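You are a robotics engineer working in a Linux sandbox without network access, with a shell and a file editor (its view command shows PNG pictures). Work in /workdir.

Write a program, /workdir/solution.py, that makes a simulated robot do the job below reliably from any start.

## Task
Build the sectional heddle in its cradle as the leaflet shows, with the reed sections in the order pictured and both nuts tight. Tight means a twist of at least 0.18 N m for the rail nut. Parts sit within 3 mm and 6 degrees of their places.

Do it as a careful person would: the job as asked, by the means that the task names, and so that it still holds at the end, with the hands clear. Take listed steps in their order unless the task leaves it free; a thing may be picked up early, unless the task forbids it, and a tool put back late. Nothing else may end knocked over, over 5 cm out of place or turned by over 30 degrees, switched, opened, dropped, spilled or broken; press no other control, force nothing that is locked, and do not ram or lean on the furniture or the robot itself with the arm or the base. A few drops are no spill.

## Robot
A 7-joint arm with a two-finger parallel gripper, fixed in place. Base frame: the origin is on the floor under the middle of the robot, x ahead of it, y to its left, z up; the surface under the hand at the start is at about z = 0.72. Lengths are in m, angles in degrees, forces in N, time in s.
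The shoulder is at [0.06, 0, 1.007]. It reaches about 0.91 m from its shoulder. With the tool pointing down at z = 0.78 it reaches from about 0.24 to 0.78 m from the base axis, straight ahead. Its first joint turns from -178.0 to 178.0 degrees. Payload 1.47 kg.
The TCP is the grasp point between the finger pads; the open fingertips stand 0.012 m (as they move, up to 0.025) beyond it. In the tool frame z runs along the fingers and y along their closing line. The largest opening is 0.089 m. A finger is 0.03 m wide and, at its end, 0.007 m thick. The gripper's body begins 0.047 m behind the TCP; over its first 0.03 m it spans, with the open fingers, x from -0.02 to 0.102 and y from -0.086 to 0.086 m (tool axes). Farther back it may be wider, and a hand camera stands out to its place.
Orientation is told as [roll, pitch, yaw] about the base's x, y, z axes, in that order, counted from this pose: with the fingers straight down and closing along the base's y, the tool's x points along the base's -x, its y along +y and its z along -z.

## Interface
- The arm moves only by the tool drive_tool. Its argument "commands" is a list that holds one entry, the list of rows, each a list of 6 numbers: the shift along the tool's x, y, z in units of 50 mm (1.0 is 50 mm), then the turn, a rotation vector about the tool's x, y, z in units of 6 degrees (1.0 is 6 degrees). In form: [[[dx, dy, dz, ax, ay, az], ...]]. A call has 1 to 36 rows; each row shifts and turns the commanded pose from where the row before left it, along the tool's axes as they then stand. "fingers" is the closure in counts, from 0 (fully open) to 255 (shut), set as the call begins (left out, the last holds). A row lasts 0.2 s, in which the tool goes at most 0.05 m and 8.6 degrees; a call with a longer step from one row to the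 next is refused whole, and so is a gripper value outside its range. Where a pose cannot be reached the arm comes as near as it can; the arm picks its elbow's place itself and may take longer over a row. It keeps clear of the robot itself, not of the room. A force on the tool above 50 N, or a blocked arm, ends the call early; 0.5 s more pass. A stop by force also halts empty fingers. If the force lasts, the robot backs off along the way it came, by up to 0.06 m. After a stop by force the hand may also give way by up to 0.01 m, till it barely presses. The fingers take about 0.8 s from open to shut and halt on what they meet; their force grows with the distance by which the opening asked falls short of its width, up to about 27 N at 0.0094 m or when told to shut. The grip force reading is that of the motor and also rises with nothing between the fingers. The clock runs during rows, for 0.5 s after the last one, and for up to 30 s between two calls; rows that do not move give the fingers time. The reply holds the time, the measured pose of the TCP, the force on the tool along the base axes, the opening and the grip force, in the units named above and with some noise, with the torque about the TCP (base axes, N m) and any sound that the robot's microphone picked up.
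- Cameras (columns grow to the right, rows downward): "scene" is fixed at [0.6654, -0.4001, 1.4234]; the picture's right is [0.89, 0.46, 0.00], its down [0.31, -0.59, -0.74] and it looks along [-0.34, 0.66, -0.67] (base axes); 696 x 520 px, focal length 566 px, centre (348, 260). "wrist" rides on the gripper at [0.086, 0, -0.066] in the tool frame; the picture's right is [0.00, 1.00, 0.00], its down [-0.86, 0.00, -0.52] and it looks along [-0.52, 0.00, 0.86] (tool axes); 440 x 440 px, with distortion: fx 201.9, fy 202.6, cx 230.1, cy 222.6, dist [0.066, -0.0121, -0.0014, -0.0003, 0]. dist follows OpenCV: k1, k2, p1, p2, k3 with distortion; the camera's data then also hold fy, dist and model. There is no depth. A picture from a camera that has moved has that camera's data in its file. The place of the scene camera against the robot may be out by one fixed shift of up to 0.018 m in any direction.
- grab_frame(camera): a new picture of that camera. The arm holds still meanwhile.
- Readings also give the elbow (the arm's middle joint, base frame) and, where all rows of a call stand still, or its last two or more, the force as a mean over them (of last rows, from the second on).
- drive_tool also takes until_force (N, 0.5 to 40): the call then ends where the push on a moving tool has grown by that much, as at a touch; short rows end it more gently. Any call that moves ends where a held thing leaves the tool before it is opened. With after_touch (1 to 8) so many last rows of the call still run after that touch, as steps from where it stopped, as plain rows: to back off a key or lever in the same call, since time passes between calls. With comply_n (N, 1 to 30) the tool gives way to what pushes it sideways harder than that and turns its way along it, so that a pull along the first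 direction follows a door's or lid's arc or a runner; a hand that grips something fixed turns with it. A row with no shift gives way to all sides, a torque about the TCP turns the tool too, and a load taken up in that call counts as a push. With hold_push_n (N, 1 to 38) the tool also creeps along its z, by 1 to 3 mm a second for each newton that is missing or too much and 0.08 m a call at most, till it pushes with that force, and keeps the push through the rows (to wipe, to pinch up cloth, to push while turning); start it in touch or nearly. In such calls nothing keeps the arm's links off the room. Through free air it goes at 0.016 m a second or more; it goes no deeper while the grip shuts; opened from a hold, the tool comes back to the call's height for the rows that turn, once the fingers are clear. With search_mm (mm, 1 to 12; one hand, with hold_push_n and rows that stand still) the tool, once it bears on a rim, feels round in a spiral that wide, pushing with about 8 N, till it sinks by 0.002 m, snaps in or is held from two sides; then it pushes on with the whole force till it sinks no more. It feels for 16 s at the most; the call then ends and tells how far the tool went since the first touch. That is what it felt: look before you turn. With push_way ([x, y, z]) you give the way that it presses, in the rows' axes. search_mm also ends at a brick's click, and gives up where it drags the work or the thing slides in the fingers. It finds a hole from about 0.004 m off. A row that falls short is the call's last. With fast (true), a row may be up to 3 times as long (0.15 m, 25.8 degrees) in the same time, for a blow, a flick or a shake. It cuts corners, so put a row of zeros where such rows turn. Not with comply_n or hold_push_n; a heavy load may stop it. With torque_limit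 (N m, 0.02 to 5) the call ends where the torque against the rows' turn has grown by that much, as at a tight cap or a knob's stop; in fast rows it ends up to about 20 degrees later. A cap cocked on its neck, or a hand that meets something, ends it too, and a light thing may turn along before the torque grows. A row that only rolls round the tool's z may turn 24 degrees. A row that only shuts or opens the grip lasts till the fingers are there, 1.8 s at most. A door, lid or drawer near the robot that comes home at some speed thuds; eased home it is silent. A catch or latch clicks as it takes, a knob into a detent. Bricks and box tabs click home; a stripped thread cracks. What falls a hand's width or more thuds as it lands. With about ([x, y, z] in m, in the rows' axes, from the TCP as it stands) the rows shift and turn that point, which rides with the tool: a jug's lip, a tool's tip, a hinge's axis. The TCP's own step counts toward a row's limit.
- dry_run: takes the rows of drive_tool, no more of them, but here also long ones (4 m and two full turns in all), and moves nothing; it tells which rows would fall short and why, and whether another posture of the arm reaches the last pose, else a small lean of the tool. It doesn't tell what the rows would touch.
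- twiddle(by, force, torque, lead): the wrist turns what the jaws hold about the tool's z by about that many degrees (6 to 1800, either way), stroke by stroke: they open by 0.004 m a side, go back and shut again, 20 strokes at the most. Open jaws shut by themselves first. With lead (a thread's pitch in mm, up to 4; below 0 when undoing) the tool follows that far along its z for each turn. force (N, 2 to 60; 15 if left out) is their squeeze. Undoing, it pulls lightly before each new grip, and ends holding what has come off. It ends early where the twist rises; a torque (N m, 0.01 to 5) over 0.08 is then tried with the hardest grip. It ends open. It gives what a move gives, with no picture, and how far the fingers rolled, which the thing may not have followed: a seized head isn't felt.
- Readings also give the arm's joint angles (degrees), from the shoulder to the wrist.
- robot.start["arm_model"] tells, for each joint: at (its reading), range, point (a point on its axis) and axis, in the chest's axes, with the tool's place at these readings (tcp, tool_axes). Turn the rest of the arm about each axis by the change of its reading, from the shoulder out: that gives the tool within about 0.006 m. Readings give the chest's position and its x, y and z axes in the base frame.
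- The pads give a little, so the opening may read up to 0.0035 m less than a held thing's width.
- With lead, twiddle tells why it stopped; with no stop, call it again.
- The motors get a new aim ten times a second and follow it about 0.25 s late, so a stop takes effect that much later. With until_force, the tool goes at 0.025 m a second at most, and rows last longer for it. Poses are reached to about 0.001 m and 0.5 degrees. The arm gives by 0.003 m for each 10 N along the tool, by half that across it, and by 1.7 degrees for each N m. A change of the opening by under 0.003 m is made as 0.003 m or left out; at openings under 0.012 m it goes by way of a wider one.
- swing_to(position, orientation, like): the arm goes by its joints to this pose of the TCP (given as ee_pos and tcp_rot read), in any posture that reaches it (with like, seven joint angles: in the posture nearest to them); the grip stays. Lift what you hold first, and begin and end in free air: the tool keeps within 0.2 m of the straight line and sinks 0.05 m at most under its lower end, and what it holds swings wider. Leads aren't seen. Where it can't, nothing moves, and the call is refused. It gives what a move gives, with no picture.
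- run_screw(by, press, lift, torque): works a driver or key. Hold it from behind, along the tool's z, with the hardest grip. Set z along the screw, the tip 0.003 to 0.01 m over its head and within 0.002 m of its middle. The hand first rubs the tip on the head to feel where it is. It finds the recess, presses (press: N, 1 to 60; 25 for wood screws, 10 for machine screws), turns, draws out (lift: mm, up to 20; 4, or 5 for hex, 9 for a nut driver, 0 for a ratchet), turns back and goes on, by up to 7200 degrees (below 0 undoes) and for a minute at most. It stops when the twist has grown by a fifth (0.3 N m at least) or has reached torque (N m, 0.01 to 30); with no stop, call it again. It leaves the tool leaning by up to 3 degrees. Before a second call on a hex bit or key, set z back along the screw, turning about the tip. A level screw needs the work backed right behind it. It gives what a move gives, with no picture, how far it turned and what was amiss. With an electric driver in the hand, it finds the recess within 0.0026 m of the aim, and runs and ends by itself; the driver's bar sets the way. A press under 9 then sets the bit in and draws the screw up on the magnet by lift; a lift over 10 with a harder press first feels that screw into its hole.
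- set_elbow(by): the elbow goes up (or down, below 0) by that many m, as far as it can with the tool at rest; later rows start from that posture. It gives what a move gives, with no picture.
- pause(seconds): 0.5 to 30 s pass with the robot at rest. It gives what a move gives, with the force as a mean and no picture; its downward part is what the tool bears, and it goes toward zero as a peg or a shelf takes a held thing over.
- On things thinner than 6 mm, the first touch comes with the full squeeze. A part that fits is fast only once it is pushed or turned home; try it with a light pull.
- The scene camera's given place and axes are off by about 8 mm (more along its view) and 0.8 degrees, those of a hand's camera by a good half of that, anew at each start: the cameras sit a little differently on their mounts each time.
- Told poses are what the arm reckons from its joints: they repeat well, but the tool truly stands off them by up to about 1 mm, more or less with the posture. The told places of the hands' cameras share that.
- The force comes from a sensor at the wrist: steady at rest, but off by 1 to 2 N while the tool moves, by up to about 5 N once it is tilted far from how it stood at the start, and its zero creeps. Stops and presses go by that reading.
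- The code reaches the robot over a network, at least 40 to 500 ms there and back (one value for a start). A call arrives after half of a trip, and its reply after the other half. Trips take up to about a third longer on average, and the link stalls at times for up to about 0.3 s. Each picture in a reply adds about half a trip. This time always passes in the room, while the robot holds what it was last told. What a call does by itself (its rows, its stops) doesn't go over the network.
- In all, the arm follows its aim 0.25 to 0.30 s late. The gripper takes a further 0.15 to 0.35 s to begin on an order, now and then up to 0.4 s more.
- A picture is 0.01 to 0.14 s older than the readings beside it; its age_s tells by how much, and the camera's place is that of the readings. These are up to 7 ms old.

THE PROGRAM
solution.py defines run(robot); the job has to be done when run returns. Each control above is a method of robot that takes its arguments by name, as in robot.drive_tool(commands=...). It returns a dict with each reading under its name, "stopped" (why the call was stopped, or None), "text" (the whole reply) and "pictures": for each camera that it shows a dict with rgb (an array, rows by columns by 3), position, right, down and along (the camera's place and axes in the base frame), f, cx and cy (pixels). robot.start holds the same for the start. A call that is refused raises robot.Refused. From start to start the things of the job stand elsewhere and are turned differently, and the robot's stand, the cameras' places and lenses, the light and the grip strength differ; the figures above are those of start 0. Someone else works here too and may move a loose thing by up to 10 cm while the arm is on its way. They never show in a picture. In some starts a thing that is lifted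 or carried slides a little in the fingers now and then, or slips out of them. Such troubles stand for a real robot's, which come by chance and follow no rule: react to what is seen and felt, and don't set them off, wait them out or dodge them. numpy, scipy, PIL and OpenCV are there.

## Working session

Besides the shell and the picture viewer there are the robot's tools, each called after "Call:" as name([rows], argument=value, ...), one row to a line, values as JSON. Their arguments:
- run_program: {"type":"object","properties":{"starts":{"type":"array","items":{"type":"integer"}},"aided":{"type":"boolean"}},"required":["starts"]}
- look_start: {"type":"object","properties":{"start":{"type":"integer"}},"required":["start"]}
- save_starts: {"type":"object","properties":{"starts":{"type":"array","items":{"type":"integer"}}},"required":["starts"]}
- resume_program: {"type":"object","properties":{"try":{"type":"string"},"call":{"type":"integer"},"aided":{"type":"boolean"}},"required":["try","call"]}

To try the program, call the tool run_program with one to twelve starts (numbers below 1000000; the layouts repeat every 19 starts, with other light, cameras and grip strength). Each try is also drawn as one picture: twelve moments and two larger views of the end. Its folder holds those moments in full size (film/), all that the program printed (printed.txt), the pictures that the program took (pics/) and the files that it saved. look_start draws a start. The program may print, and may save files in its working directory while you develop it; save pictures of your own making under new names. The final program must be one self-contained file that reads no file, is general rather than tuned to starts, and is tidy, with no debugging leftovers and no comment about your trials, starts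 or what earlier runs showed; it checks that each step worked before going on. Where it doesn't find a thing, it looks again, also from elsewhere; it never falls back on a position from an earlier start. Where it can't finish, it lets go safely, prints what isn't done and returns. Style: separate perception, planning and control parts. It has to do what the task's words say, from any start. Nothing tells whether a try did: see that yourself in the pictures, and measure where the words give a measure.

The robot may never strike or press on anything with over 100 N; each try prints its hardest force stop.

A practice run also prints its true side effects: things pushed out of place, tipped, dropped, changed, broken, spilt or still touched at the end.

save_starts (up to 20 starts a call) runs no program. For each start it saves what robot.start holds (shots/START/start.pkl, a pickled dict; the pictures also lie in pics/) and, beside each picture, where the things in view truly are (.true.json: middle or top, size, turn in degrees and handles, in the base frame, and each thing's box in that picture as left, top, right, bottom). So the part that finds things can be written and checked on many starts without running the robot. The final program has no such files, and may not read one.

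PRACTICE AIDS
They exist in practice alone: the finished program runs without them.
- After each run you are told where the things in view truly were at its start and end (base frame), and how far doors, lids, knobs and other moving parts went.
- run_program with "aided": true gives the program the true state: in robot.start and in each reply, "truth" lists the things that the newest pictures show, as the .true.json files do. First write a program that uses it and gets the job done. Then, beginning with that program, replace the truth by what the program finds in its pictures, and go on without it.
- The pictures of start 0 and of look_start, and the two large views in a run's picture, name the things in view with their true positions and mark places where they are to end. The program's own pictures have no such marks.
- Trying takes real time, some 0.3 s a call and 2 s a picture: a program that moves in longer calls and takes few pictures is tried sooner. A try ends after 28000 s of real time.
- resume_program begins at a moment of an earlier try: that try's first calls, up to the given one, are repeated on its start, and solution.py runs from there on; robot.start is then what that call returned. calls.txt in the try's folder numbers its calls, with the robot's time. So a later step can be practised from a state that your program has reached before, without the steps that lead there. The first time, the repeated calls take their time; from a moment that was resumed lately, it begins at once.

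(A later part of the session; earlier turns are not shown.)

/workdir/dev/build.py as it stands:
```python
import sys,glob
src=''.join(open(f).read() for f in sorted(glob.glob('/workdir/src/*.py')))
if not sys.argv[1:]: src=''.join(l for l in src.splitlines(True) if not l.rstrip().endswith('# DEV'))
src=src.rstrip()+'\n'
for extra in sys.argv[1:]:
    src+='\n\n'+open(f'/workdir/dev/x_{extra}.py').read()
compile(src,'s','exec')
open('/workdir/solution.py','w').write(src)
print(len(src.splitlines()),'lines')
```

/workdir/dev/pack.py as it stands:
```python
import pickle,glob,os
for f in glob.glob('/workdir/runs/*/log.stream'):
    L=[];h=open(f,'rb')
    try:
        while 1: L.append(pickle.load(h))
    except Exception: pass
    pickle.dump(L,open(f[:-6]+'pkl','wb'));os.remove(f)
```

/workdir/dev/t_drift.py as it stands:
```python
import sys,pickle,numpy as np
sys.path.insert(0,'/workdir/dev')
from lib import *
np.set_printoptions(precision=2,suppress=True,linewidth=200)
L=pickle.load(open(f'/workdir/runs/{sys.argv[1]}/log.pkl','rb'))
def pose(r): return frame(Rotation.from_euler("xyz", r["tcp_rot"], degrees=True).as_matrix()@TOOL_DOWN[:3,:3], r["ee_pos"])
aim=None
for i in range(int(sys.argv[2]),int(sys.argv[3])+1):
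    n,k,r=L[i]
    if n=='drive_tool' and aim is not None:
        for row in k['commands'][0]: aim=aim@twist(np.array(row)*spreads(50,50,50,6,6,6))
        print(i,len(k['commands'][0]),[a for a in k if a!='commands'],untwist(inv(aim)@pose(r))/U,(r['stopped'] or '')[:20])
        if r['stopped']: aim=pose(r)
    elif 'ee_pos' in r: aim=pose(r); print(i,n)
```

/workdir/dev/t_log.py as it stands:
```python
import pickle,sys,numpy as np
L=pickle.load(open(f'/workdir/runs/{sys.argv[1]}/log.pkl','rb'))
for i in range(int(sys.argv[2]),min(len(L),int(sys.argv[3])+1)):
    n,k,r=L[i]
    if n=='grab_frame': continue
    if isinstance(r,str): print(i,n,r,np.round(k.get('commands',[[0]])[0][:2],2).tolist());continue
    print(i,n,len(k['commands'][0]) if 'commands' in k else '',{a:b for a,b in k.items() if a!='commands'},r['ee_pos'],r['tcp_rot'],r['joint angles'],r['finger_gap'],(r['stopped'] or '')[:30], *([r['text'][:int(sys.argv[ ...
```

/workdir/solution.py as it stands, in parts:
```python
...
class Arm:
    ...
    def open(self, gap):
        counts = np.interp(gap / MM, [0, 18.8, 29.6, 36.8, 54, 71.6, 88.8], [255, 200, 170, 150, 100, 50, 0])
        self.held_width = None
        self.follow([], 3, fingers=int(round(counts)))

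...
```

```bash
cd /workdir && cat > dev/lint.py <<'E'
import symtable,builtins,ast
s=open('/workdir/solution.py').read();top=symtable.symtable(s,'s','exec')
G={x.get_name() for x in top.get_symbols() if x.is_assigned() or x.is_imported() or x.is_namespace()}|set(dir(builtins))
def walk(t):
    for x in t.get_symbols():
        if x.is_global() and x.is_referenced() and x.get_name() not in G: print('undefined',t.get_name(),x.get_name())
        if t.get_type()=='function' and x.is_local() and not x.is_referenced() and not x.is_parameter() and x.get_name()!='_' and not any(x.get_name() in [y.get_name() for y in c.get_symbols()] for c in t.get_children()): print('unused',t.get_name(),x.get_name())
        if t.get_type()=='function' and x.is_parameter() and not x.is_referenced() and x.get_name() not in('self','.0') and not any(x.get_name() in [y.get_name() for y in c.get_symbols()] for c in t.get_children()): print('unused arg',t.get_name(),x.get_name())
    for c in t.get_children(): walk(c)
walk(top)
E
python3 dev/build.py; python3 dev/lint.py; python3 dev/build.py rec; cd dev; ls P_*.pkl | sed 's/P_//; s/_[0-9]*.pkl//' | sort | uniq -c; r=$(ls P_*.pkl | sed 's/P_//; s/_[0-9]*.pkl//' | sort -u | head -2); timeout 400 python3 t_fall.py $r 2>&1 | cut -c1-190
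```

```text
2403 lines
unused arg skin spacing
unused arg hidden own
unused genexpr k
unused slopes pixels
unused slopes normals
unused arg fit views
unused arg fit parts
unused attitudes_of spins
unused arg looks_like_cradle pose
unused arg looks_like_cradle views
unused looks_like_cradle xs
unused arg seats_in top_rail
unused arg shaped shape
unused arg others part
unused arg loose name
unused loose fitted
unused arg upright_trials shape
unused place_leaflet local
unused arg inspection_poses cradle
unused grips_for ways
unused fallen_grips_for rolls
unused fallen_grips_for rim
unused fallen_grips_for ways
unused arg aside seat
unused turns x
unused turns y
unused turns flips
unused free_slots terrain
unused stands terrain
unused stands grips
unused arg relocation clear_of
unused arg laying holders
unused arg roll angle
unused inspect views
2457 lines
      5 013_start0
      6 013_start3
      6 013_start5
      5 013_start8
      1 014_start2
      1 014_start5
      1 014_start7
      1 014_start8
      1 last.pkl
0.0 blue reed 2s DRAG [-110.    0.    0.] lean 0
0.0 blue reed 1s  (-65,-86) lean 31 cam -1 roll 0 room 4 j5,6=-62,36; (264,-161) lean 57 cam +1 roll 0 room 14 j5,6=100,50; w44/50 z93 UP
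0.1 white reed 2s  (-16,76) lean 23 cam -1 roll -5 room 4 j5,6=-21,60; (163,79) lean 20 cam -1 roll 0 room 8 j5,6=20,58; w44/58 z93 lying table
0.1 white reed 1s  (169,79) lean 44 cam +1 roll 0 room 8 j5,6=35,84; (264,-160) lean 44 cam -1 roll 0 room 14 j5,6=90,35; w44/58 z93 UP
0.3 post 17s  (-322,-27) lean 35 cam -1 roll 0 room 8 j5,6=-17,83; (-335,79) lean 58 cam +1 roll 0 room 14 j5,6=78,57; w18/32 z14 UP table
3.0 blue reed 1s grooved rail (-16,-92) lean 0 cam -1 roll 0 room 14 j5,6=0,19; (-30,-129) lean 0 cam +1 roll 0 room 14 j5,6=0,17; w26/40 z12 UP table
3.0 blue reed 2s  (40,-57) lean 34 cam -1 roll 10 room 2 j5,6=-57,42; (-118,-95) lean 57 cam +1 roll 0 room 14 j5,6=-108,49; w44/50 z93 UP table
3.1 white reed 4s  (81,-89) lean 2 cam -1 roll -1 room 8 j5,6=4,24; (192,80) lean 9 cam -1 roll 0 room 8 j5,6=-19,30; w44/58 z93 lying table
3.1 white reed 11s  (159,80) lean 44 cam +1 roll 0 room 8 j5,6=47,63; (-376,-42) lean 44 cam -1 roll 0 room 14 j5,6=-41,79; w42/56 z54 UP table
3.2 blue reed 1s  (-349,31) lean 8 cam +1 roll 2 room 4 j5,6=5,34; (-108,95) lean 23 cam +1 roll 0 room 8 j5,6=-23,58; w44/58 z93 lying table
3.2 blue reed 2s  (-106,95) lean 31 cam -1 roll 0 room 8 j5,6=57,37; (-264,-160) lean 58 cam +1 roll 0 room 14 j5,6=-83,57; w44/58 z93 UP
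3.3 post 13s  (-161,108) lean 31 cam -1 roll 0 room 4 j5,6=80,14; (-21,95) lean 57 cam +1 roll 0 room 14 j5,6=-43,87; w18/32 z64 UP table
3.5 nut 2s DRAG [30.  0. -0.] lean 0
3.5 nut 1s  (-193,77) lean 0 cam -1 roll 0 room 14 j5,6=0,39; (-177,95) lean 0 cam -1 roll 0 room 14 j5,6=0,40; w26/40 z7 lying table
3.5 nut 0s  (-160,95) lean 53 cam +1 roll 0 room 4 j5,6=81,52; (-169,0) lean 35 cam -1 roll 0 room 0 j5,6=-23,85; w26/40 z7 UP SEAT
flipped nut 4s  (-336,-101) lean 58 cam +1 roll 0 room 4 j5,6=-58,73; (-358,-78) lean 32 cam -1 roll 0 room 4 j5,6=23,77; w26/32 z7 lying table
flipped nut 1s  (-358,-117) lean 53 cam +1 roll 0 room 14 j5,6=-83,51; (-169,0) lean 35 cam -1 roll 0 room 0 j5,6=-23,85; w26/40 z7 UP SEAT
```

```bash
cd /workdir && cp -r src src_v7
```

```text
(no output)
```

Call:
run_program(starts=[90,91,92,93,94,95,96,97])

```text
start 90: the program ran to its end; ended at 921 s after 373 calls; force stops 0; side effects: none; picture: runs/040_start90/film.png
truly, at the start (base frame, m): studded rail middle [0.45, 0.414, 0.789], turned -44.0 degrees; blue reed section middle [0.205, 0.537, 0.775], turned -45.0 degrees; white reed section middle [0.633, 0.216, 0.775], turned -45.0 degrees; yellow reed section middle [0.099, 0.431, 0.775], turned -45.0 degrees; yellow reed section middle [0.527, 0.11, 0.775], turned -45.0 degrees; white reed section middle [0.258, 0.591, 0.775], turned -45.0 degrees; blue reed section middle [0.474, 0.057, 0.775], turned -45.0 degrees; end post middle [0.141, 0.622, 0.759], turned -45.0 degrees; end post middle [0.665, 0.099, 0.759], turned -45.0 degrees; grooved rail middle [0.293, 0.277, 0.731], turned 141.0 degrees; rail nut middle [0.084, 0.594, 0.726], turned -88.0 degrees; rail nut middle [0.601, 0.077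, 0.726], turned 149.0 degrees; red reed section middle [0.152, 0.484, 0.775], turned -45.0 degrees; heddle cradle middle [0.382, 0.34, 0.73], turned -45.0 degrees
truly, at the end (base frame, m): studded rail middle [0.382, 0.339, 0.797], turned -45.0 degrees; blue reed section middle [0.301, 0.42, 0.791], turned -45.0 degrees; white reed section middle [0.431, 0.29, 0.791], turned -45.0 degrees; yellow reed section middle [0.366, 0.355, 0.791], turned -45.0 degrees; yellow reed section middle [0.398, 0.322, 0.791], turned -45.0 degrees; white reed section middle [0.333, 0.387, 0.791], turned -45.0 degrees; blue reed section middle [0.463, 0.258, 0.791], turned -45.0 degrees; end post middle [0.273, 0.447, 0.793], turned -45.0 degrees; end post middle [0.491, 0.231, 0.793], turned -46.0 degrees; grooved rail middle [0.382, 0.338, 0.843], turned 135.0 degrees; rail nut middle [0.273, 0.448, 0.86], turned -95.0 degrees; rail nut middle [0.491, 0.23, 0.86], turned 141.0 degrees; red reed section middle [0.152, 0.484, 0.775], turned -45.0 degrees; heddle cradle middle [0.382, 0.34, 0.73], turned -45.0 degrees; sectional heddle leaflet middle [0.554, 0.512, 0.853], turned -45.0 degrees; red reed section middle [0.58, 0.163, 0.775], turned -45.0 degrees
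The heddle is built and tight.
cpu 52 calls 374 peak MB 219

start 91: the program ran to its end; ended at 1288 s after 454 calls; force stops 0; side effects: none; picture: runs/040_start91/film.png
truly, at the start (base frame, m): studded rail middle [0.5, 0.461, 0.789], turned -44.0 degrees; blue reed section middle [0.24, 0.644, 0.775], turned -45.0 degrees; white reed section middle [0.668, 0.322, 0.775], turned -45.0 degrees; yellow reed section middle [0.134, 0.537, 0.775], turned -45.0 degrees; yellow reed section middle [0.562, 0.216, 0.775], turned -45.0 degrees; white reed section middle [0.293, 0.697, 0.775], turned -45.0 degrees; blue reed section middle [0.509, 0.163, 0.775], turned -45.0 degrees; end post middle [0.176, 0.728, 0.759], turned -45.0 degrees; end post middle [0.7, 0.205, 0.759], turned -45.0 degrees; grooved rail middle [0.362, 0.377, 0.731], turned 135.0 degrees; rail nut middle [0.105, 0.664, 0.726], turned -77.0 degrees; rail nut middle [0.636, 0.055, 0.726], turned 115.0 degrees; red reed section middle [0.187, 0.591, 0.775], turned -45.0 degrees
truly, at the end (base frame, m): studded rail middle [0.417, 0.446, 0.797], turned -45.0 degrees; blue reed section middle [0.335, 0.528, 0.791], turned -45.0 degrees; white reed section middle [0.465, 0.397, 0.791], turned -45.0 degrees; yellow reed section middle [0.4, 0.462, 0.791], turned -45.0 degrees; yellow reed section middle [0.433, 0.43, 0.791], turned -45.0 degrees; white reed section middle [0.368, 0.495, 0.791], turned -45.0 degrees; blue reed section middle [0.498, 0.365, 0.791], turned -45.0 degrees; end post middle [0.308, 0.555, 0.793], turned -29.0 degrees; end post middle [0.525, 0.337, 0.793], turned 158.0 degrees; grooved rail middle [0.417, 0.446, 0.843], turned 135.0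 degrees; rail nut middle [0.308, 0.555, 0.86], turned -116.0 degrees; rail nut middle [0.525, 0.337, 0.86], turned 106.0 degrees; red reed section middle [0.187, 0.591, 0.775], turned -45.0 degrees; heddle cradle middle [0.417, 0.446, 0.73], turned -45.0 degrees; sectional heddle leaflet middle [0.589, 0.618, 0.853], turned -45.0 degrees; red reed section middle [0.615, 0.269, 0.775], turned -45.0 degrees
Setback: the part is not in the fingers. | The heddle is built and tight.
cpu 122 calls 455 peak MB 374

start 92: the program ran to its end; ended at 931 s after 377 calls; force stops 0; side effects: none; picture: runs/040_start92/film.png
truly, at the start (base frame, m): studded rail middle [0.542, 0.447, 0.789], turned -46.0 degrees; blue reed section middle [0.276, 0.608, 0.775], turned -45.0 degrees; white reed section middle [0.703, 0.287, 0.775], turned -45.0 degrees; yellow reed section middle [0.17, 0.502, 0.775], turned -45.0 degrees; yellow reed section middle [0.597, 0.181, 0.775], turned -45.0 degrees; white reed section middle [0.329, 0.661, 0.775], turned -45.0 degrees; blue reed section middle [0.544, 0.127, 0.775], turned -45.0 degrees; end post middle [0.212, 0.693, 0.759], turned -45.0 degrees; end post middle [0.735, 0.17, 0.759], turned -45.0 degrees; grooved rail middle [0.402, 0.303, 0.731], turned 128.0 degrees; rail nut middle [0.287, 0.737, 0.726], turned 24.0 degrees; rail nut middle [0.642, 0.056, 0.726], turned -114.0 degrees; red reed section middle [0.223, 0.555, 0.775], turned -45.0 degrees; heddle cradle middle [0.452, 0.41, 0.73], turned -45.0 degrees
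truly, at the end (base frame, m): studded rail middle [0.453, 0.41, 0.797], turned -45.0 degrees; blue reed section middle [0.372, 0.492, 0.791], turned -45.0 degrees; white reed section middle [0.501, 0.361, 0.791], turned -45.0 degrees; yellow reed section middle [0.436, 0.426, 0.791], turned -45.0 degrees; yellow reed section middle [0.469, 0.394, 0.791], turned -45.0 degrees; white reed section middle [0.404, 0.459, 0.791], turned -45.0 degrees; blue reed section middle [0.534, 0.329, 0.791], turned -45.0 degrees; end post middle [0.344, 0.519, 0.793], turned -45.0 degrees; end post middle [0.562, 0.301, 0.793], turned -42.0 degrees; grooved rail middle [0.453, 0.41, 0.843], turned 135.0 degrees; rail nut middle [0.344, 0.519, 0.86], turned 71.0 degrees; rail nut middle [0.561, 0.301, 0.86], turned -107.0 degrees; red reed section middle [0.223, 0.555, 0.775], turned -45.0 degrees; heddle cradle middle [0.452, 0.41, 0.73], turned -45.0 degrees; sectional heddle leaflet middle [0.625, 0.583, 0.853], turned -45.0 degrees; red reed section middle [0.65, 0.234, 0.775], turned -45.0 degrees
The heddle is built and tight.
cpu 54 calls 378 peak MB 220

start 93: the program ran to its end; ended at 1363 s after 595 calls; force stops 0; side effects: none; picture: runs/040_start93/film.png
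truly, at the start (base frame, m): studded rail middle [0.484, 0.453, 0.789], turned -47.0 degrees; blue reed section middle [0.205, 0.608, 0.775], turned -45.0 degrees; white reed section middle [0.633, 0.287, 0.775], turned -45.0 degrees; yellow reed section middle [0.099, 0.502, 0.775], turned -45.0 degrees; yellow reed section middle [0.527, 0.181, 0.775], turned -45.0 degrees; white reed section middle [0.258, 0.661, 0.775], turned -45.0 degrees; blue reed section middle [0.474, 0.127, 0.775], turned -45.0 degrees; end post middle [0.141, 0.693, 0.759], turned -45.0 degrees; end post middle [0.665, 0.17, 0.759], turned -45.0 degrees; grooved rail middle [0.301, 0.325, 0.731], turned -39.0 degrees; rail nut middle [0.054, 0.604, 0.726], turned -33.0 degrees; rail nut middle [0.622, 0.136, 0.726], turned -29.0 degrees; red reed section middle [0.58, 0.234, 0.775], turned -45.0 degrees
truly, at the end (base frame, m): studded rail middle [0.382, 0.41, 0.797], turned -45.0 degrees; blue reed section middle [0.301, 0.492, 0.791], turned -45.0 degrees; white reed section middle [0.431, 0.361, 0.791], turned -45.0 degrees; yellow reed section middle [0.366, 0.426, 0.791], turned -45.0 degrees; yellow reed section middle [0.399, 0.394, 0.791], turned -45.0 degrees; white reed section middle [0.334, 0.459, 0.791], turned -45.0 degrees; blue reed section middle [0.464, 0.329, 0.791], turned -45.0 degrees; end post middle [0.274, 0.519, 0.793], turned -37.0 degrees; end post middle [0.492, 0.301, 0.793], turned -45.0 degrees; grooved rail middle [0.383, 0.41, 0.843], turned -45.0 degrees; rail nut middle [0.273, 0.519, 0.86], turned -41.0 degrees; rail nut middle [0.491, 0.301, 0.86], turned -40.0 degrees; red reed section middle [0.152, 0.555, 0.775], turned -45.0 degrees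; heddle cradle middle [0.382, 0.41, 0.73], turned -45.0 degrees; sectional heddle leaflet middle [0.554, 0.583, 0.853], turned -45.0 degrees; red reed section middle [0.58, 0.234, 0.775], turned -45.0 degrees
Setback: the part is not in the fingers. | Setback: not found: blue reed. | Setback: the arm falls short of its aim. | Setback: the arm falls short of its aim. | The heddle is built and tight.
cpu 255 calls 596 peak MB 390

start 94: the program ran to its end; ended at 2007 s after 845 calls; force stops 0; side effects: sh nut0 on the floor; picture: runs/040_start94/film.png
truly, at the start (base frame, m): studded rail middle [0.328, 0.534, 0.789], turned -45.0 degrees; blue reed section middle [0.099, 0.644, 0.775], turned -45.0 degrees; white reed section middle [0.527, 0.322, 0.775], turned -45.0 degrees; yellow reed section middle [-0.007, 0.537, 0.775], turned -45.0 degrees; yellow reed section middle [0.421, 0.216, 0.775], turned -45.0 degrees; white reed section middle [0.152, 0.697, 0.775], turned -45.0 degrees; blue reed section middle [0.368, 0.163, 0.775], turned -45.0 degrees; end post middle [0.035, 0.728, 0.759], turned -45.0 degrees; end post middle [0.559, 0.205, 0.759], turned -45.0 degrees; grooved rail middle [0.169, 0.374, 0.731], turned 125.0 degrees; rail nut middle [0.087, 0.561, 0.726], turned 42.0 degrees; rail nut middle [0.492, 0.065, 0.726], turned 175.0 degrees; red reed section middle [0.474, 0.269, 0.775], turned -45.0 degrees; heddle cradle middle [0.276, 0.446, 0.73], turned -45.0 degrees; sectional heddle leaflet middle [0.438, 0.623, 0.853], turned -45.0 degrees
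truly, at the end (base frame, m): studded rail middle [0.276, 0.445, 0.797], turned -45.0 degrees; yellow reed section middle [0.26, 0.462, 0.791], turned -45.0 degrees; yellow reed section middle [0.292, 0.429, 0.791], turned -45.0 degrees; end post middle [0.168, 0.555, 0.793], turned -47.0 degrees; grooved rail middle [0.277, 0.446, 0.843], turned 135.0 degrees; rail nut middle [0.167, 0.554, 0.86], turned -134.0 degrees; red reed section middle [0.046, 0.59, 0.775], turned -45.0 degrees; heddle cradle middle [0.276, 0.446, 0.73], turned -45.0 degrees; sectional heddle leaflet middle [0.438, 0.623, 0.853], turned -45.0 degrees
Setback: the part is not in the fingers. | Setback: not found: nut. | Setback: not found: nut. | Setback: not found: nut. | Setback: the nut is not where it was. | Setback: not found: nut. | Setback: no way was found to bring the nut to its place. | Setback: no way was found to bring the nut to its place. | Setback: no way was found to bring the nut to its place. | Setback: no way was found to bring the nut to its place. | Setback: no way was found to bring the nut to its place. | Setback: no way was found to bring the nut to its place. | Setback: no way was found to bring the nut to its place. | Setback: no way was found to bring the nut to its place. | Setback: no way was found to bring the nut to its place. | Setback: no way was found to bring the nut to its place. | Not done: nut
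cpu 429 calls 846 peak MB 392

start 95: the program ran to its end; ended at 1074 s after 465 calls; force stops 0; side effects: none; picture: runs/040_start95/film.png
truly, at the start (base frame, m): studded rail middle [0.453, 0.405, 0.789], turned -41.0 degrees; blue reed section middle [0.24, 0.502, 0.775], turned -45.0 degrees; white reed section middle [0.668, 0.181, 0.775], turned -45.0 degrees; yellow reed section middle [0.134, 0.396, 0.775], turned -45.0 degrees; yellow reed section middle [0.562, 0.074, 0.775], turned -45.0 degrees; white reed section middle [0.293, 0.555, 0.775], turned -45.0 degrees; blue reed section middle [0.509, 0.021, 0.775], turned -45.0 degrees; end post middle [0.177, 0.587, 0.759], turned -45.0 degrees; end post middle [0.7, 0.064, 0.759], turned -45.0 degrees; grooved rail middle [0.32, 0.211, 0.731], turned 146.0 degrees; rail nut middle [0.105, 0.529, 0.726], turned -154.0 degrees; rail nut middle [0.681, 0.023, 0.726], turned -113.0 degrees; red reed section middle [0.187, 0.449, 0.775], turned -45.0 degrees
truly, at the end (base frame, m): studded rail middle [0.417, 0.305, 0.797], turned -45.0 degrees; blue reed section middle [0.336, 0.386, 0.791], turned -45.0 degrees; white reed section middle [0.465, 0.256, 0.791], turned -45.0 degrees; yellow reed section middle [0.4, 0.321, 0.791], turned -45.0 degrees; yellow reed section middle [0.433, 0.288, 0.791], turned -45.0 degrees; white reed section middle [0.368, 0.354, 0.791], turned -45.0 degrees; blue reed section middle [0.498, 0.223, 0.791], turned -45.0 degrees; end post middle [0.308, 0.414, 0.793], turned -99.0 degrees; end post middle [0.525, 0.195, 0.793], turned -45.0 degrees; grooved rail middle [0.416, 0.305, 0.843], turned 135.0 degrees; rail nut middle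 [0.308, 0.414, 0.86], turned 132.0 degrees; rail nut middle [0.525, 0.195, 0.86], turned -77.0 degrees; red reed section middle [0.187, 0.449, 0.775], turned -45.0 degrees; heddle cradle middle [0.417, 0.304, 0.73], turned -45.0 degrees; sectional heddle leaflet middle [0.577, 0.483, 0.853], turned -44.0 degrees; red reed section middle [0.615, 0.128, 0.775], turned -45.0 degrees
Setback: the part is not in the fingers. | Setback: the nut is not where it was. | The heddle is built and tight.
cpu 91 calls 466 peak MB 380

start 96: the program ran to its end; ended at 867 s after 372 calls; force stops 0; side effects: none; picture: runs/040_start96/film.png
truly, at the start (base frame, m): studded rail middle [0.429, 0.56, 0.789], turned -39.0 degrees; blue reed section middle [0.205, 0.679, 0.775], turned -45.0 degrees; white reed section middle [0.633, 0.357, 0.775], turned -45.0 degrees; yellow reed section middle [0.099, 0.573, 0.775], turned -45.0 degrees; yellow reed section middle [0.527, 0.251, 0.775], turned -45.0 degrees; white reed section middle [0.258, 0.732, 0.775], turned -45.0 degrees; blue reed section middle [0.474, 0.198, 0.775], turned -45.0 degrees; end post middle [0.141, 0.764, 0.759], turned -45.0 degrees; end post middle [0.665, 0.241, 0.759], turned -45.0 degrees; grooved rail middle [0.324, 0.368, 0.731], turned 118.0 degrees; rail nut middle [0.055, 0.694, 0.726], turned -110.0 degrees; rail nut middle [0.589, 0.099, 0.726], turned -149.0 degrees; heddle cradle middle [0.382, 0.481, 0.73], turned -45.0 degrees; red reed section middle [0.58, 0.304, 0.775], turned -45.0 degrees; sectional heddle leaflet middle [0.554, 0.653, 0.853], turned -45.0 degrees; red reed section middle [0.152, 0.626, 0.775], turned -45.0 degrees
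truly, at the end (base frame, m): studded rail middle [0.381, 0.481, 0.797], turned -45.0 degrees; blue reed section middle [0.3, 0.563, 0.791], turned -45.0 degrees; white reed section middle [0.43, 0.432, 0.791], turned -45.0 degrees; yellow reed section middle [0.365, 0.497, 0.791], turned -45.0 degrees; yellow reed section middle [0.398, 0.465, 0.791], turned -45.0 degrees; white reed section middle [0.333, 0.53, 0.791], turned -45.0 degrees; blue reed section middle [0.463, 0.4, 0.791], turned -45.0 degrees; end post middle [0.274, 0.591, 0.793], turned -15.0 degrees; end post middle [0.49, 0.371, 0.793], turned -45.0 degrees; grooved rail middle [0.382, 0.481, 0.843], turned 135.0 degrees; rail nut middle [0.273, 0.59, 0.86], turned -120.0 degrees; rail nut middle [0.49, 0.372, 0.86], turned -159.0 degrees; red reed section middle [0.152, 0.626, 0.775], turned -45.0 degrees; heddle cradle middle [0.382, 0.481, 0.73], turned -45.0 degrees; sectional heddle leaflet middle [0.554, 0.653, 0.853], turned -45.0 degrees; red reed section middle [0.58, 0.304, 0.775], turned -45.0 degrees
The heddle is built and tight.
cpu 52 calls 373 peak MB 221

start 97: the program ran to its end; ended at 963 s after 431 calls; force stops 0; side effects: none; picture: runs/040_start97/film.png
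truly, at the start (base frame, m): studded rail middle [0.313, 0.535, 0.789], turned -42.0 degrees; blue reed section middle [0.099, 0.644, 0.775], turned -45.0 degrees; white reed section middle [0.527, 0.322, 0.775], turned -45.0 degrees; yellow reed section middle [-0.007, 0.537, 0.775], turned -45.0 degrees; yellow reed section middle [0.421, 0.216, 0.775], turned -45.0 degrees; white reed section middle [0.152, 0.697, 0.775], turned -45.0 degrees; blue reed section middle [0.368, 0.163, 0.775], turned -45.0 degrees; end post middle [0.035, 0.728, 0.759], turned -45.0 degrees; end post middle [0.559, 0.205, 0.759], turned -45.0 degrees; grooved rail middle [0.211, 0.322, 0.731], turned -46.0 degrees; rail nut middle [0.099, 0.778, 0.726], turned 93.0 degrees; rail nut middle [0.585, 0.159, 0.726], turned -112.0 degrees; red reed section middle [0.474, 0.269, 0.775], turned -45.0 degrees
truly, at the end (base frame, m): studded rail middle [0.275, 0.446, 0.797], turned -45.0 degrees; blue reed section middle [0.194, 0.527, 0.791], turned -45.0 degrees; white reed section middle [0.324, 0.397, 0.791], turned -45.0 degrees; yellow reed section middle [0.259, 0.462, 0.791], turned -45.0 degrees; yellow reed section middle [0.292, 0.429, 0.791], turned -45.0 degrees; white reed section middle [0.227, 0.494, 0.791], turned -45.0 degrees; blue reed section middle [0.357, 0.364, 0.791], turned -45.0 degrees; end post middle [0.166, 0.554, 0.793], turned -46.0 degrees; end post middle [0.385, 0.337, 0.793], turned -45.0 degrees; grooved rail middle [0.275, 0.445, 0.843], turned -45.0 degrees; rail nut middle [0.166, 0.554, 0.86], turned -48.0 degrees; rail nut middle [0.384, 0.337, 0.86], turned -121.0 degrees; red reed section middle [0.046, 0.59, 0.775], turned -45.0 degrees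; heddle cradle middle [0.276, 0.446, 0.73], turned -45.0 degrees; sectional heddle leaflet middle [0.448, 0.618, 0.853], turned -45.0 degrees
The heddle is built and tight.
cpu 60 calls 432 peak MB 221
```

```bash
cd /workdir; python3 dev/pack.py; n=$(grep -n "Setback" runs/040_start94/out.txt | head -1 | cut -d: -f1); sed -n "$((n-8)),$((n+1))p" runs/040_start94/out.txt | cut -c1-200; c=$(sed -n "$((n+1))p" runs/040_start94/out.txt); python3 dev/t_log.py 040_start94 $((c-9)) $((c+1)) 420; grep -n "Setback\|fallen\|grip nut\|relocating" runs/040_start94/out.txt | cut -c1-150 | head -30; grep -o "('nut', [^)]*)" runs/040_start94/out.txt | uniq -c | head -30
```

```text
   grip nut 165 180 0 [ 7.73 -2.07 27.42] to [-359.96  -99.95    0.77   -0.14    0.02   -0.  ]
   elbow [48.9, 32.4, 43.6, 105.1, -27.3, 53.6, -15.2] [0.1569, 0.1661, 1.2341] [0.0909, 0.5543, 0.8388]
   elbow [71.0, 25.7, 17.5, 106.0, -9.6, 50.0, -26.8] [0.101, 0.1679, 1.249] [0.0914, 0.5539, 0.8395] 92.3
   confirm nut 0.91 [ 0.13 -0.06 -0.   -0.   -0.    0.  ] 
   closed 0.0261 [-0.05  0.18  0.29  0.02 -0.02  0.08]
   hold [ 0.   -0.75  0.  ]  [-0.08  0.91  0.95] [-0.27  0.01 -0.01 -0.05  0.02 -0.  ]
   hold [-0.75 -0.75  0.  ]  [-0.09  0.79  0.81] [-0.1  -0.04 -0.    0.14 -0.02 -0.  ]
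   [39] drive_tool stopped: stopped in row 19: the held thing left the tool; the commanded pose is now the measured one F=[-0.1, 0.2, 0.4]
Setback: the part is not in the fingers.
40
31 set_elbow  {'by': 0.3} [0.0914, 0.5539, 0.8395] [-0.2, -0.1, -60.1] [71.0, 25.7, 17.5, 106.0, -9.6, 50.0, -26.8] 0.04  time: 92.3
ee_pos: [0.0914, 0.5539, 0.8395]
tcp_rot: [-0.2, -0.1, -60.1]
wrist_force: [0.0, 0.0, 0.0]
ft_torque: [0.0, -0.01, 0.0]
finger_gap: 0.04
grip_force: 0.1
joint angles: [71.0, 25.7, 17.5, 106.0, -9.6, 50.0, -26.8]
elbow: [0.101, 0.1679, 1.249]
out of reach, approached as far as the arm can: row 1
chest position: [0.0001, -0.0, 1.007]
chest axes: [[1.0, 0.0, 0.0], [0.0, 1.0, 0.0], [0.0, 0.0, 1.0]]
33 drive_tool 5 {} [0.0915, 0.5548, 0.8288] [-0.2, -0.1, -60.0] [71.1, 26.8, 17.4, 106.2, -10.2, 48.7, -26.4] 0.04  time: 94.5
ee_pos: [0.0915, 0.5548, 0.8288]
tcp_rot: [-0.2, -0.1, -60.0]
wrist_force: [0.1, -0.1, 0.0]
ft_torque: [0.01, 0.01, 0.0]
finger_gap: 0.04
grip_force: 0.0
joint angles: [71.1, 26.8, 17.4, 106.2, -10.2, 48.7, -26.4]
elbow: [0.1031, 0.1721, 1.2461]
joints allow a turn about the tool's z of: [220.0, -180.0]
chest position: [0.0001, -0.0, 1.007]
chest axes: [[1.0, 0.0, 0.0], [0.0, 1.0, 0.0], [0.0, 0.0, 1.0]]
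34 drive_tool 18 {'until_force': 6} [0.0915, 0.5546, 0.7464] [-0.2, -0.1, -60.0] [72.5, 36.0, 15.3, 107.3, -14.2, 38.8, -23.8] 0.04  time: 98.8
ee_pos: [0.0915, 0.5546, 0.7464]
tcp_rot: [-0.2, -0.1, -60.0]
wrist_force: [-0.1, -0.2, -0.3]
ft_torque: [0.03, -0.01, 0.0]
finger_gap: 0.04
grip_force: 0.2
joint angles: [72.5, 36.0, 15.3, 107.3, -14.2, 38.8, -23.8]
elbow: [0.1108, 0.207, 1.214]
joints allow a turn about the tool's z of: [210.0, -180.0]
chest position: [0.0001, -0.0, 1.007]
chest axes: [[1.0, 0.0, 0.0], [0.0, 1.0, 0.0], [0.0, 0.0, 1.0]]
35 drive_tool 5 {'fingers': 255} [0.0915, 0.5546, 0.7463] [-0.2, -0.1, -60.0] [72.5, 36.0, 15.3, 107.3, -14.2, 38.8, -23.8] 0.0261  time: 101.2
ee_pos: [0.0915, 0.5546, 0.7463]
tcp_rot: [-0.2, -0.1, -60.0]
wrist_force: [-0.1, -0.3, -0.2]
mean force: [-0.16, -0.18, -0.19]
ft_torque: [0.03, -0.02, 0.0]
finger_gap: 0.0261
grip_force: 28.2
joint angles: [72.5, 36.0, 15.3, 107.3, -14.2, 38.8, -23.8]
elbow: [0.1108, 0.207, 1.214]
joints allow a turn about the tool's z of: [210.0, -180.0]
chest position: [0.0001, -0.0, 1.007]
chest axes: [[1.0, 0.0, 0.0
37 drive_tool 9 {} [0.0913, 0.5541, 0.7761] [-0.2, -0.1, -60.0] [71.6, 32.4, 16.6, 107.5, -13.0, 42.2, -24.6] 0.0261  time: 104.3
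ee_pos: [0.0913, 0.5541, 0.7761]
tcp_rot: [-0.2, -0.1, -60.0]
wrist_force: [0.2, -0.2, -0.5]
mean force: [-0.03, -0.15, -0.59]
ft_torque: [0.02, 0.03, 0.0]
finger_gap: 0.0261
grip_force: 27.7
joint angles: [71.6, 32.4, 16.6, 107.5, -13.0, 42.2, -24.6]
elbow: [0.1088, 0.1941, 1.227]
joints allow a turn about the tool's z of: [220.0, -180.0]
chest position: [0.0001, -0.0, 1.007]
chest axes: [[1.0, 0.0, 0.0]
39 drive_tool 21 {} [-0.0444, 0.6242, 0.8014] [-0.3, 1.3, -45.0] [83.7, 43.4, 20.5, 85.3, -16.2, 53.4, -26.5] 0.0 stopped in row 19: the held th time: 109.0
ee_pos: [-0.0444, 0.6242, 0.8014]
tcp_rot: [-0.3, 1.3, -45.0]
wrist_force: [-0.1, 0.2, 0.4]
mean force: [-0.35, 0.3, -0.51]
ft_torque: [-0.03, -0.01, 0.0]
finger_gap: 0.0
grip_force: 21.7
joint angles: [83.7, 43.4, 20.5, 85.3, -16.2, 53.4, -26.5]
elbow: [0.0681, 0.2379, 1.1859]
joints allow a turn about the tool's z of: [170.0, -170.0]
chest position: [0.0001, -0.0, 1.007]
chest axes: [[1.0, 0.0, 0.0], [0
40 drive_tool 3 {'fingers': 147} [-0.0443, 0.6242, 0.8013] [-0.4, 1.2, -45.0] [83.6, 43.5, 20.5, 85.2, -16.1, 53.5, -26.6] 0.038  time: 110.9
ee_pos: [-0.0443, 0.6242, 0.8013]
tcp_rot: [-0.4, 1.2, -45.0]
wrist_force: [-0.3, -0.1, -0.2]
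mean force: [-0.21, -0.1, -0.19]
ft_torque: [0.02, -0.04, 0.0]
finger_gap: 0.038
grip_force: 0.0
joint angles: [83.6, 43.5, 20.5, 85.2, -16.1, 53.5, -26.6]
elbow: [0.0681, 0.2379, 1.1859]
joints allow a turn about the tool's z of: [170.0, -170.0]
chest position: [0.0001, -0.0, 1.007]
chest axes: [[1.0, 0.0, 0.0],
41 drive_tool 11 {} [-0.0448, 0.6238, 0.9089] [-0.4, 1.2, -45.0] [82.7, 36.3, 23.1, 78.9, -13.5, 66.8, -28.1] 0.038  time: 113.9
ee_pos: [-0.0448, 0.6238, 0.9089]
tcp_rot: [-0.4, 1.2, -45.0]
wrist_force: [-0.1, -0.2, -0.2]
ft_torque: [0.04, -0.01, -0.01]
finger_gap: 0.038
grip_force: 0.1
joint angles: [82.7, 36.3, 23.1, 78.9, -13.5, 66.8, -28.1]
elbow: [0.0659, 0.2129, 1.2152]
joints allow a turn about the tool's z of: [210.0, -160.0]
chest position: [0.0001, -0.0, 1.007]
chest axes: [[1.0, 0.0, 0.0], [0.0, 1.0, 0.0], [0.0, 0.0, 1.
6:relocating 29 [-0.36 -0.1 ]
7:   grip nut 165 180 0 [ 7.73 -2.07 27.42] to [-359.96  -99.95    0.77   -0.14    0.02   -0.  ]
15:Setback: the part is not in the fingers.
38:Setback: not found: nut.
60:Setback: not found: nut.
83:Setback: not found: nut.
419:fallen [ 424.49 -114.8     9.3   -26.35    0.15  172.23]
420:   grip nut 174 180 20 [-6.81  0.   31.34] to [-154.27   -0.17  134.25   -0.04    0.06    0.11]
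423:Setback: the nut is not where it was.
436:Setback: not found: nut.
450:fallen [ 28.84   3.6   47.48 -71.73  72.28  66.99]
451:   grip nut 120 180 0 [ 0.    0.   27.42] to [-154.   -0.  134.   -0.    0.    0.]
476:fallen [ 28.84   3.6   47.48 -71.73  72.28  66.99]
477:Setback: no way was found to bring the nut to its place.
492:fallen [ 28.66   2.98  47.46 -69.49  73.71  64.94]
493:Setback: no way was found to bring the nut to its place.
506:fallen [ 27.87   2.44  47.46 -70.75  72.93  66.1 ]
507:Setback: no way was found to bring the nut to its place.
521:fallen [ 28.16   1.94  47.44 -71.12  72.69  66.45]
522:Setback: no way was found to bring the nut to its place.
537:fallen [ 29.7    4.    47.47 -68.8   74.18  64.35]
538:Setback: no way was found to bring the nut to its place.
553:fallen [ 28.78   5.62  47.51 -70.64  73.04  66.02]
554:Setback: no way was found to bring the nut to its place.
570:fallen [ 28.83   1.91  47.46 -71.21  72.67  66.54]
571:Setback: no way was found to bring the nut to its place.
586:fallen [ 28.81   2.45  47.47 -72.44  71.88  67.67]
587:Setback: no way was found to bring the nut to its place.
601:fallen [ 28.68   2.97  47.51 -72.12  72.07  67.33]
602:Setback: no way was found to bring the nut to its place.
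      1 ('nut', -215, -51, 0, 0.89)
      1 ('nut', 423, -116, 0, 0.79)
      1 ('nut', 423, -116, -1, 0.79)
      1 ('nut', 422, -116, -1, 0.79)
      1 ('nut', 423, -116, -1, 0.79)
      1 ('nut', 423, -116, -2, 0.79)
      1 ('nut', 424, -115, 9, 0.49)
      2 ('nut', 423, -117, -1, 0.79)
      1 ('nut', 29, 4, 47, 0.69)
      1 ('nut', 29, 3, 47, 0.69)
      1 ('nut', -154, 0, 134, 0.79)
      1 ('nut', 28, 2, 47, 0.69)
      1 ('nut', -154, 0, 134, 0.79)
      1 ('nut', 28, 2, 47, 0.69)
      1 ('nut', -154, 0, 134, 0.79)
      1 ('nut', 30, 4, 47, 0.69)
      1 ('nut', -154, 0, 134, 0.79)
      1 ('nut', 29, 6, 48, 0.69)
      1 ('nut', -154, 0, 134, 0.79)
      1 ('nut', 29, 2, 47, 0.69)
      1 ('nut', -154, 0, 134, 0.79)
      1 ('nut', 29, 2, 47, 0.69)
      1 ('nut', -154, 0, 134, 0.79)
      1 ('nut', 29, 3, 48, 0.69)
      1 ('nut', -154, 0, 134, 0.79)
      1 ('nut', 29, 3, 48, 0.69)
      1 ('nut', -154, 0, 134, 0.79)
```

```bash
cd /workdir && for n in $(grep -n "falls short" runs/040_start93/out.txt | cut -d: -f1); do sed -n "$((n-8)),$((n+1))p" runs/040_start93/out.txt | cut -c1-170; c=$(sed -n "$((n+1))p" runs/040_start93/out.txt); python3 dev/t_log.py 040_start93 $((c-6)) $((c+1)); python3 dev/t_drift.py 040_start93 $((c-8)) $((c)); echo; done
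```

```text
   [163] drive_tool stopped: stopped in row 2: the force on the tool changed by as much as was asked; the commanded pose now lies on the row's line, as far along as the t
   hold [-0.75  0.75  0.  ]  [-0.08  0.46  0.36] [ 0.02  0.16 -0.23  0.03  0.07 -0.15]
   left [-0.62  0.03 10.09  0.17  0.15 -0.06] [0.9, 0.4, -0.1] [0.02, 0.03, 0.13]
   [165] drive_tool stopped: stopped in row 3: the force on the tool changed by as much as was asked; the commanded pose now lies on the row's line, as far along as the t
   hold [-0.75  0.75  0.  ]  [-0.06  0.35  0.29] [ 0.25 -0.1   0.15  0.01  0.18 -0.3 ]
   left [-0.89  1.3  10.57  0.48 -0.08 -0.12] [0.7, 0.2, 0.2] [0.01, -0.02, 0.13]
   hold [-0.75  0.75  0.  ]  [-0.01  0.32  0.4 ] [-0.76 -0.1   0.15  0.02  0.13 -0.25]
   left [ 0.53  2.92  4.92  1.91 -0.3   0.12] [2.6, -1.6, 18.1] [0.32, -0.29, 0.08]
Setback: the arm falls short of its aim.
171
165 drive_tool 4 {'until_force': 12} [0.4552, 0.1098, 0.8259] [-0.1, 58.8, -135.0] [-96.8, 76.1, 67.1, 149.2, -141.2, 9.9, 41.8] 0.0445 stopped in row 3: the force on
167 drive_tool 4 {'until_force': 20} [0.4549, 0.1095, 0.8196] [0.4, 60.3, -134.3] [-97.2, 79.0, 65.1, 148.5, -143.9, 9.7, 40.8] 0.0445 
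169 drive_tool 3 {'fingers': 89} [0.4549, 0.1096, 0.8196] [0.5, 60.3, -134.3] [-97.3, 79.0, 65.1, 148.6, -143.8, 9.7, 40.7] 0.0577 
170 drive_tool 10 {} [0.4566, 0.1097, 0.8552] [0.1, 58.9, -134.6] [-98.0, 71.1, 72.1, 150.7, -134.8, 7.8, 41.4] 0.0577 
171 drive_tool 3 {'fingers': 89} [0.4567, 0.1096, 0.8552] [0.1, 58.9, -134.6] [-98.0, 71.1, 72.1, 150.7, -134.8, 7.8, 41.4] 0.0577 
172 drive_tool 7 {} [0.4564, 0.1106, 0.9096] [-0.1, 58.7, -135.0] [-102.0, 59.4, 82.8, 152.6, -122.1, 1.5, 42.0] 0.0577 
163 drive_tool
165 4 ['until_force'] [12.97 -0.05 -7.44  0.06  0.3  -0.16] stopped in row 3: th
167 4 ['until_force'] [ 7.73 -0.01 -5.18  0.1   1.5  -0.35] 
169 3 ['fingers'] [ 7.77 -0.08 -5.12  0.    1.5  -0.35] 
170 10 [] [-0.19  0.86 -0.15  0.14  0.1  -0.21] 
171 3 ['fingers'] [-0.19  1.   -0.15  0.14  0.1  -0.21] 

   hold [-0.75  0.    0.  ]  [-0.07  0.54  0.76] [-0.05  0.21 -0.    0.2   0.    0.01]
   left [ 0.36  0.31  6.89  0.06  0.08 -0.27] [1.0, -0.8, -0.1] [0.11, -0.09, 0.02]
   [308] drive_tool stopped: stopped in row 3: the force on the tool changed by as much as was asked; the commanded pose now lies on the row's line, as far along as the t
   hold [-0.75  0.    0.  ]  [-0.07  0.58  0.79] [-0.09  0.06 -0.    0.12 -0.    0.02]
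   left [-0.03  0.04  0.15 -0.05  0.03 -0.26] [0.8, -0.4, 0.5] [0.06, -0.1, 0.01]
   shows yellow reed 0.93 [-0.28 -0.06 -0.13  0.07  0.07 -0.22] 
yellow reed 639.7 313
   grip yellow reed 180 180 0 [  0.     0.   107.16] to [-23.91  -0.2   19.02   0.03  -0.01  -0.2 ]
Setback: the arm falls short of its aim.
315
310 drive_tool 3 {'fingers': 191} [0.397, 0.3952, 0.8464] [-0.4, 0.3, -45.4] [171.9, -37.6, -114.3, 112.2, -40.5, 58.0, -57.8] 0.0218 
311 drive_tool 10 {} [0.3971, 0.3951, 0.8912] [-0.4, 0.3, -45.4] [168.5, -34.6, -108.9, 109.9, -36.6, 63.2, -59.9] 0.0218 
313 drive_tool 3 {'fingers': 191} [0.397, 0.3951, 0.8912] [-0.4, 0.3, -45.4] [168.5, -34.6, -108.9, 110.0, -36.6, 63.2, -59.9] 0.0218 
314 drive_tool 18 {} [0.2352, 0.4531, 0.8842] [0.3, 0.7, -45.8] [175.2, -48.1, -92.6, 117.4, -52.1, 69.6, -29.4] 0.0218 
315 drive_tool 3 {'fingers': 192} [0.2351, 0.4532, 0.8844] [0.3, 0.7, -45.7] [175.2, -48.0, -92.6, 117.4, -52.0, 69.5, -29.5] 0.0218 
316 drive_tool 5 {} [0.2349, 0.4534, 0.91] [0.3, 0.7, -45.7] [174.0, -46.7, -89.6, 115.8, -49.5, 72.2, -30.6] 0.0218 
308 drive_tool
310 3 ['fingers'] [ 0.14 -0.14  0.1   0.    0.   -0.  ] 
311 10 [] [-0.01 -0.09  0.3   0.    0.   -0.  ] 
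313 3 ['fingers'] [ 0.06 -0.16  0.3   0.    0.   -0.  ] 
314 18 [] [-130.59   62.63   -8.48   -0.3     0.63    0.48] 
315 3 ['fingers'] [-130.45   62.63   -8.68   -0.3     0.64    0.38] 
```

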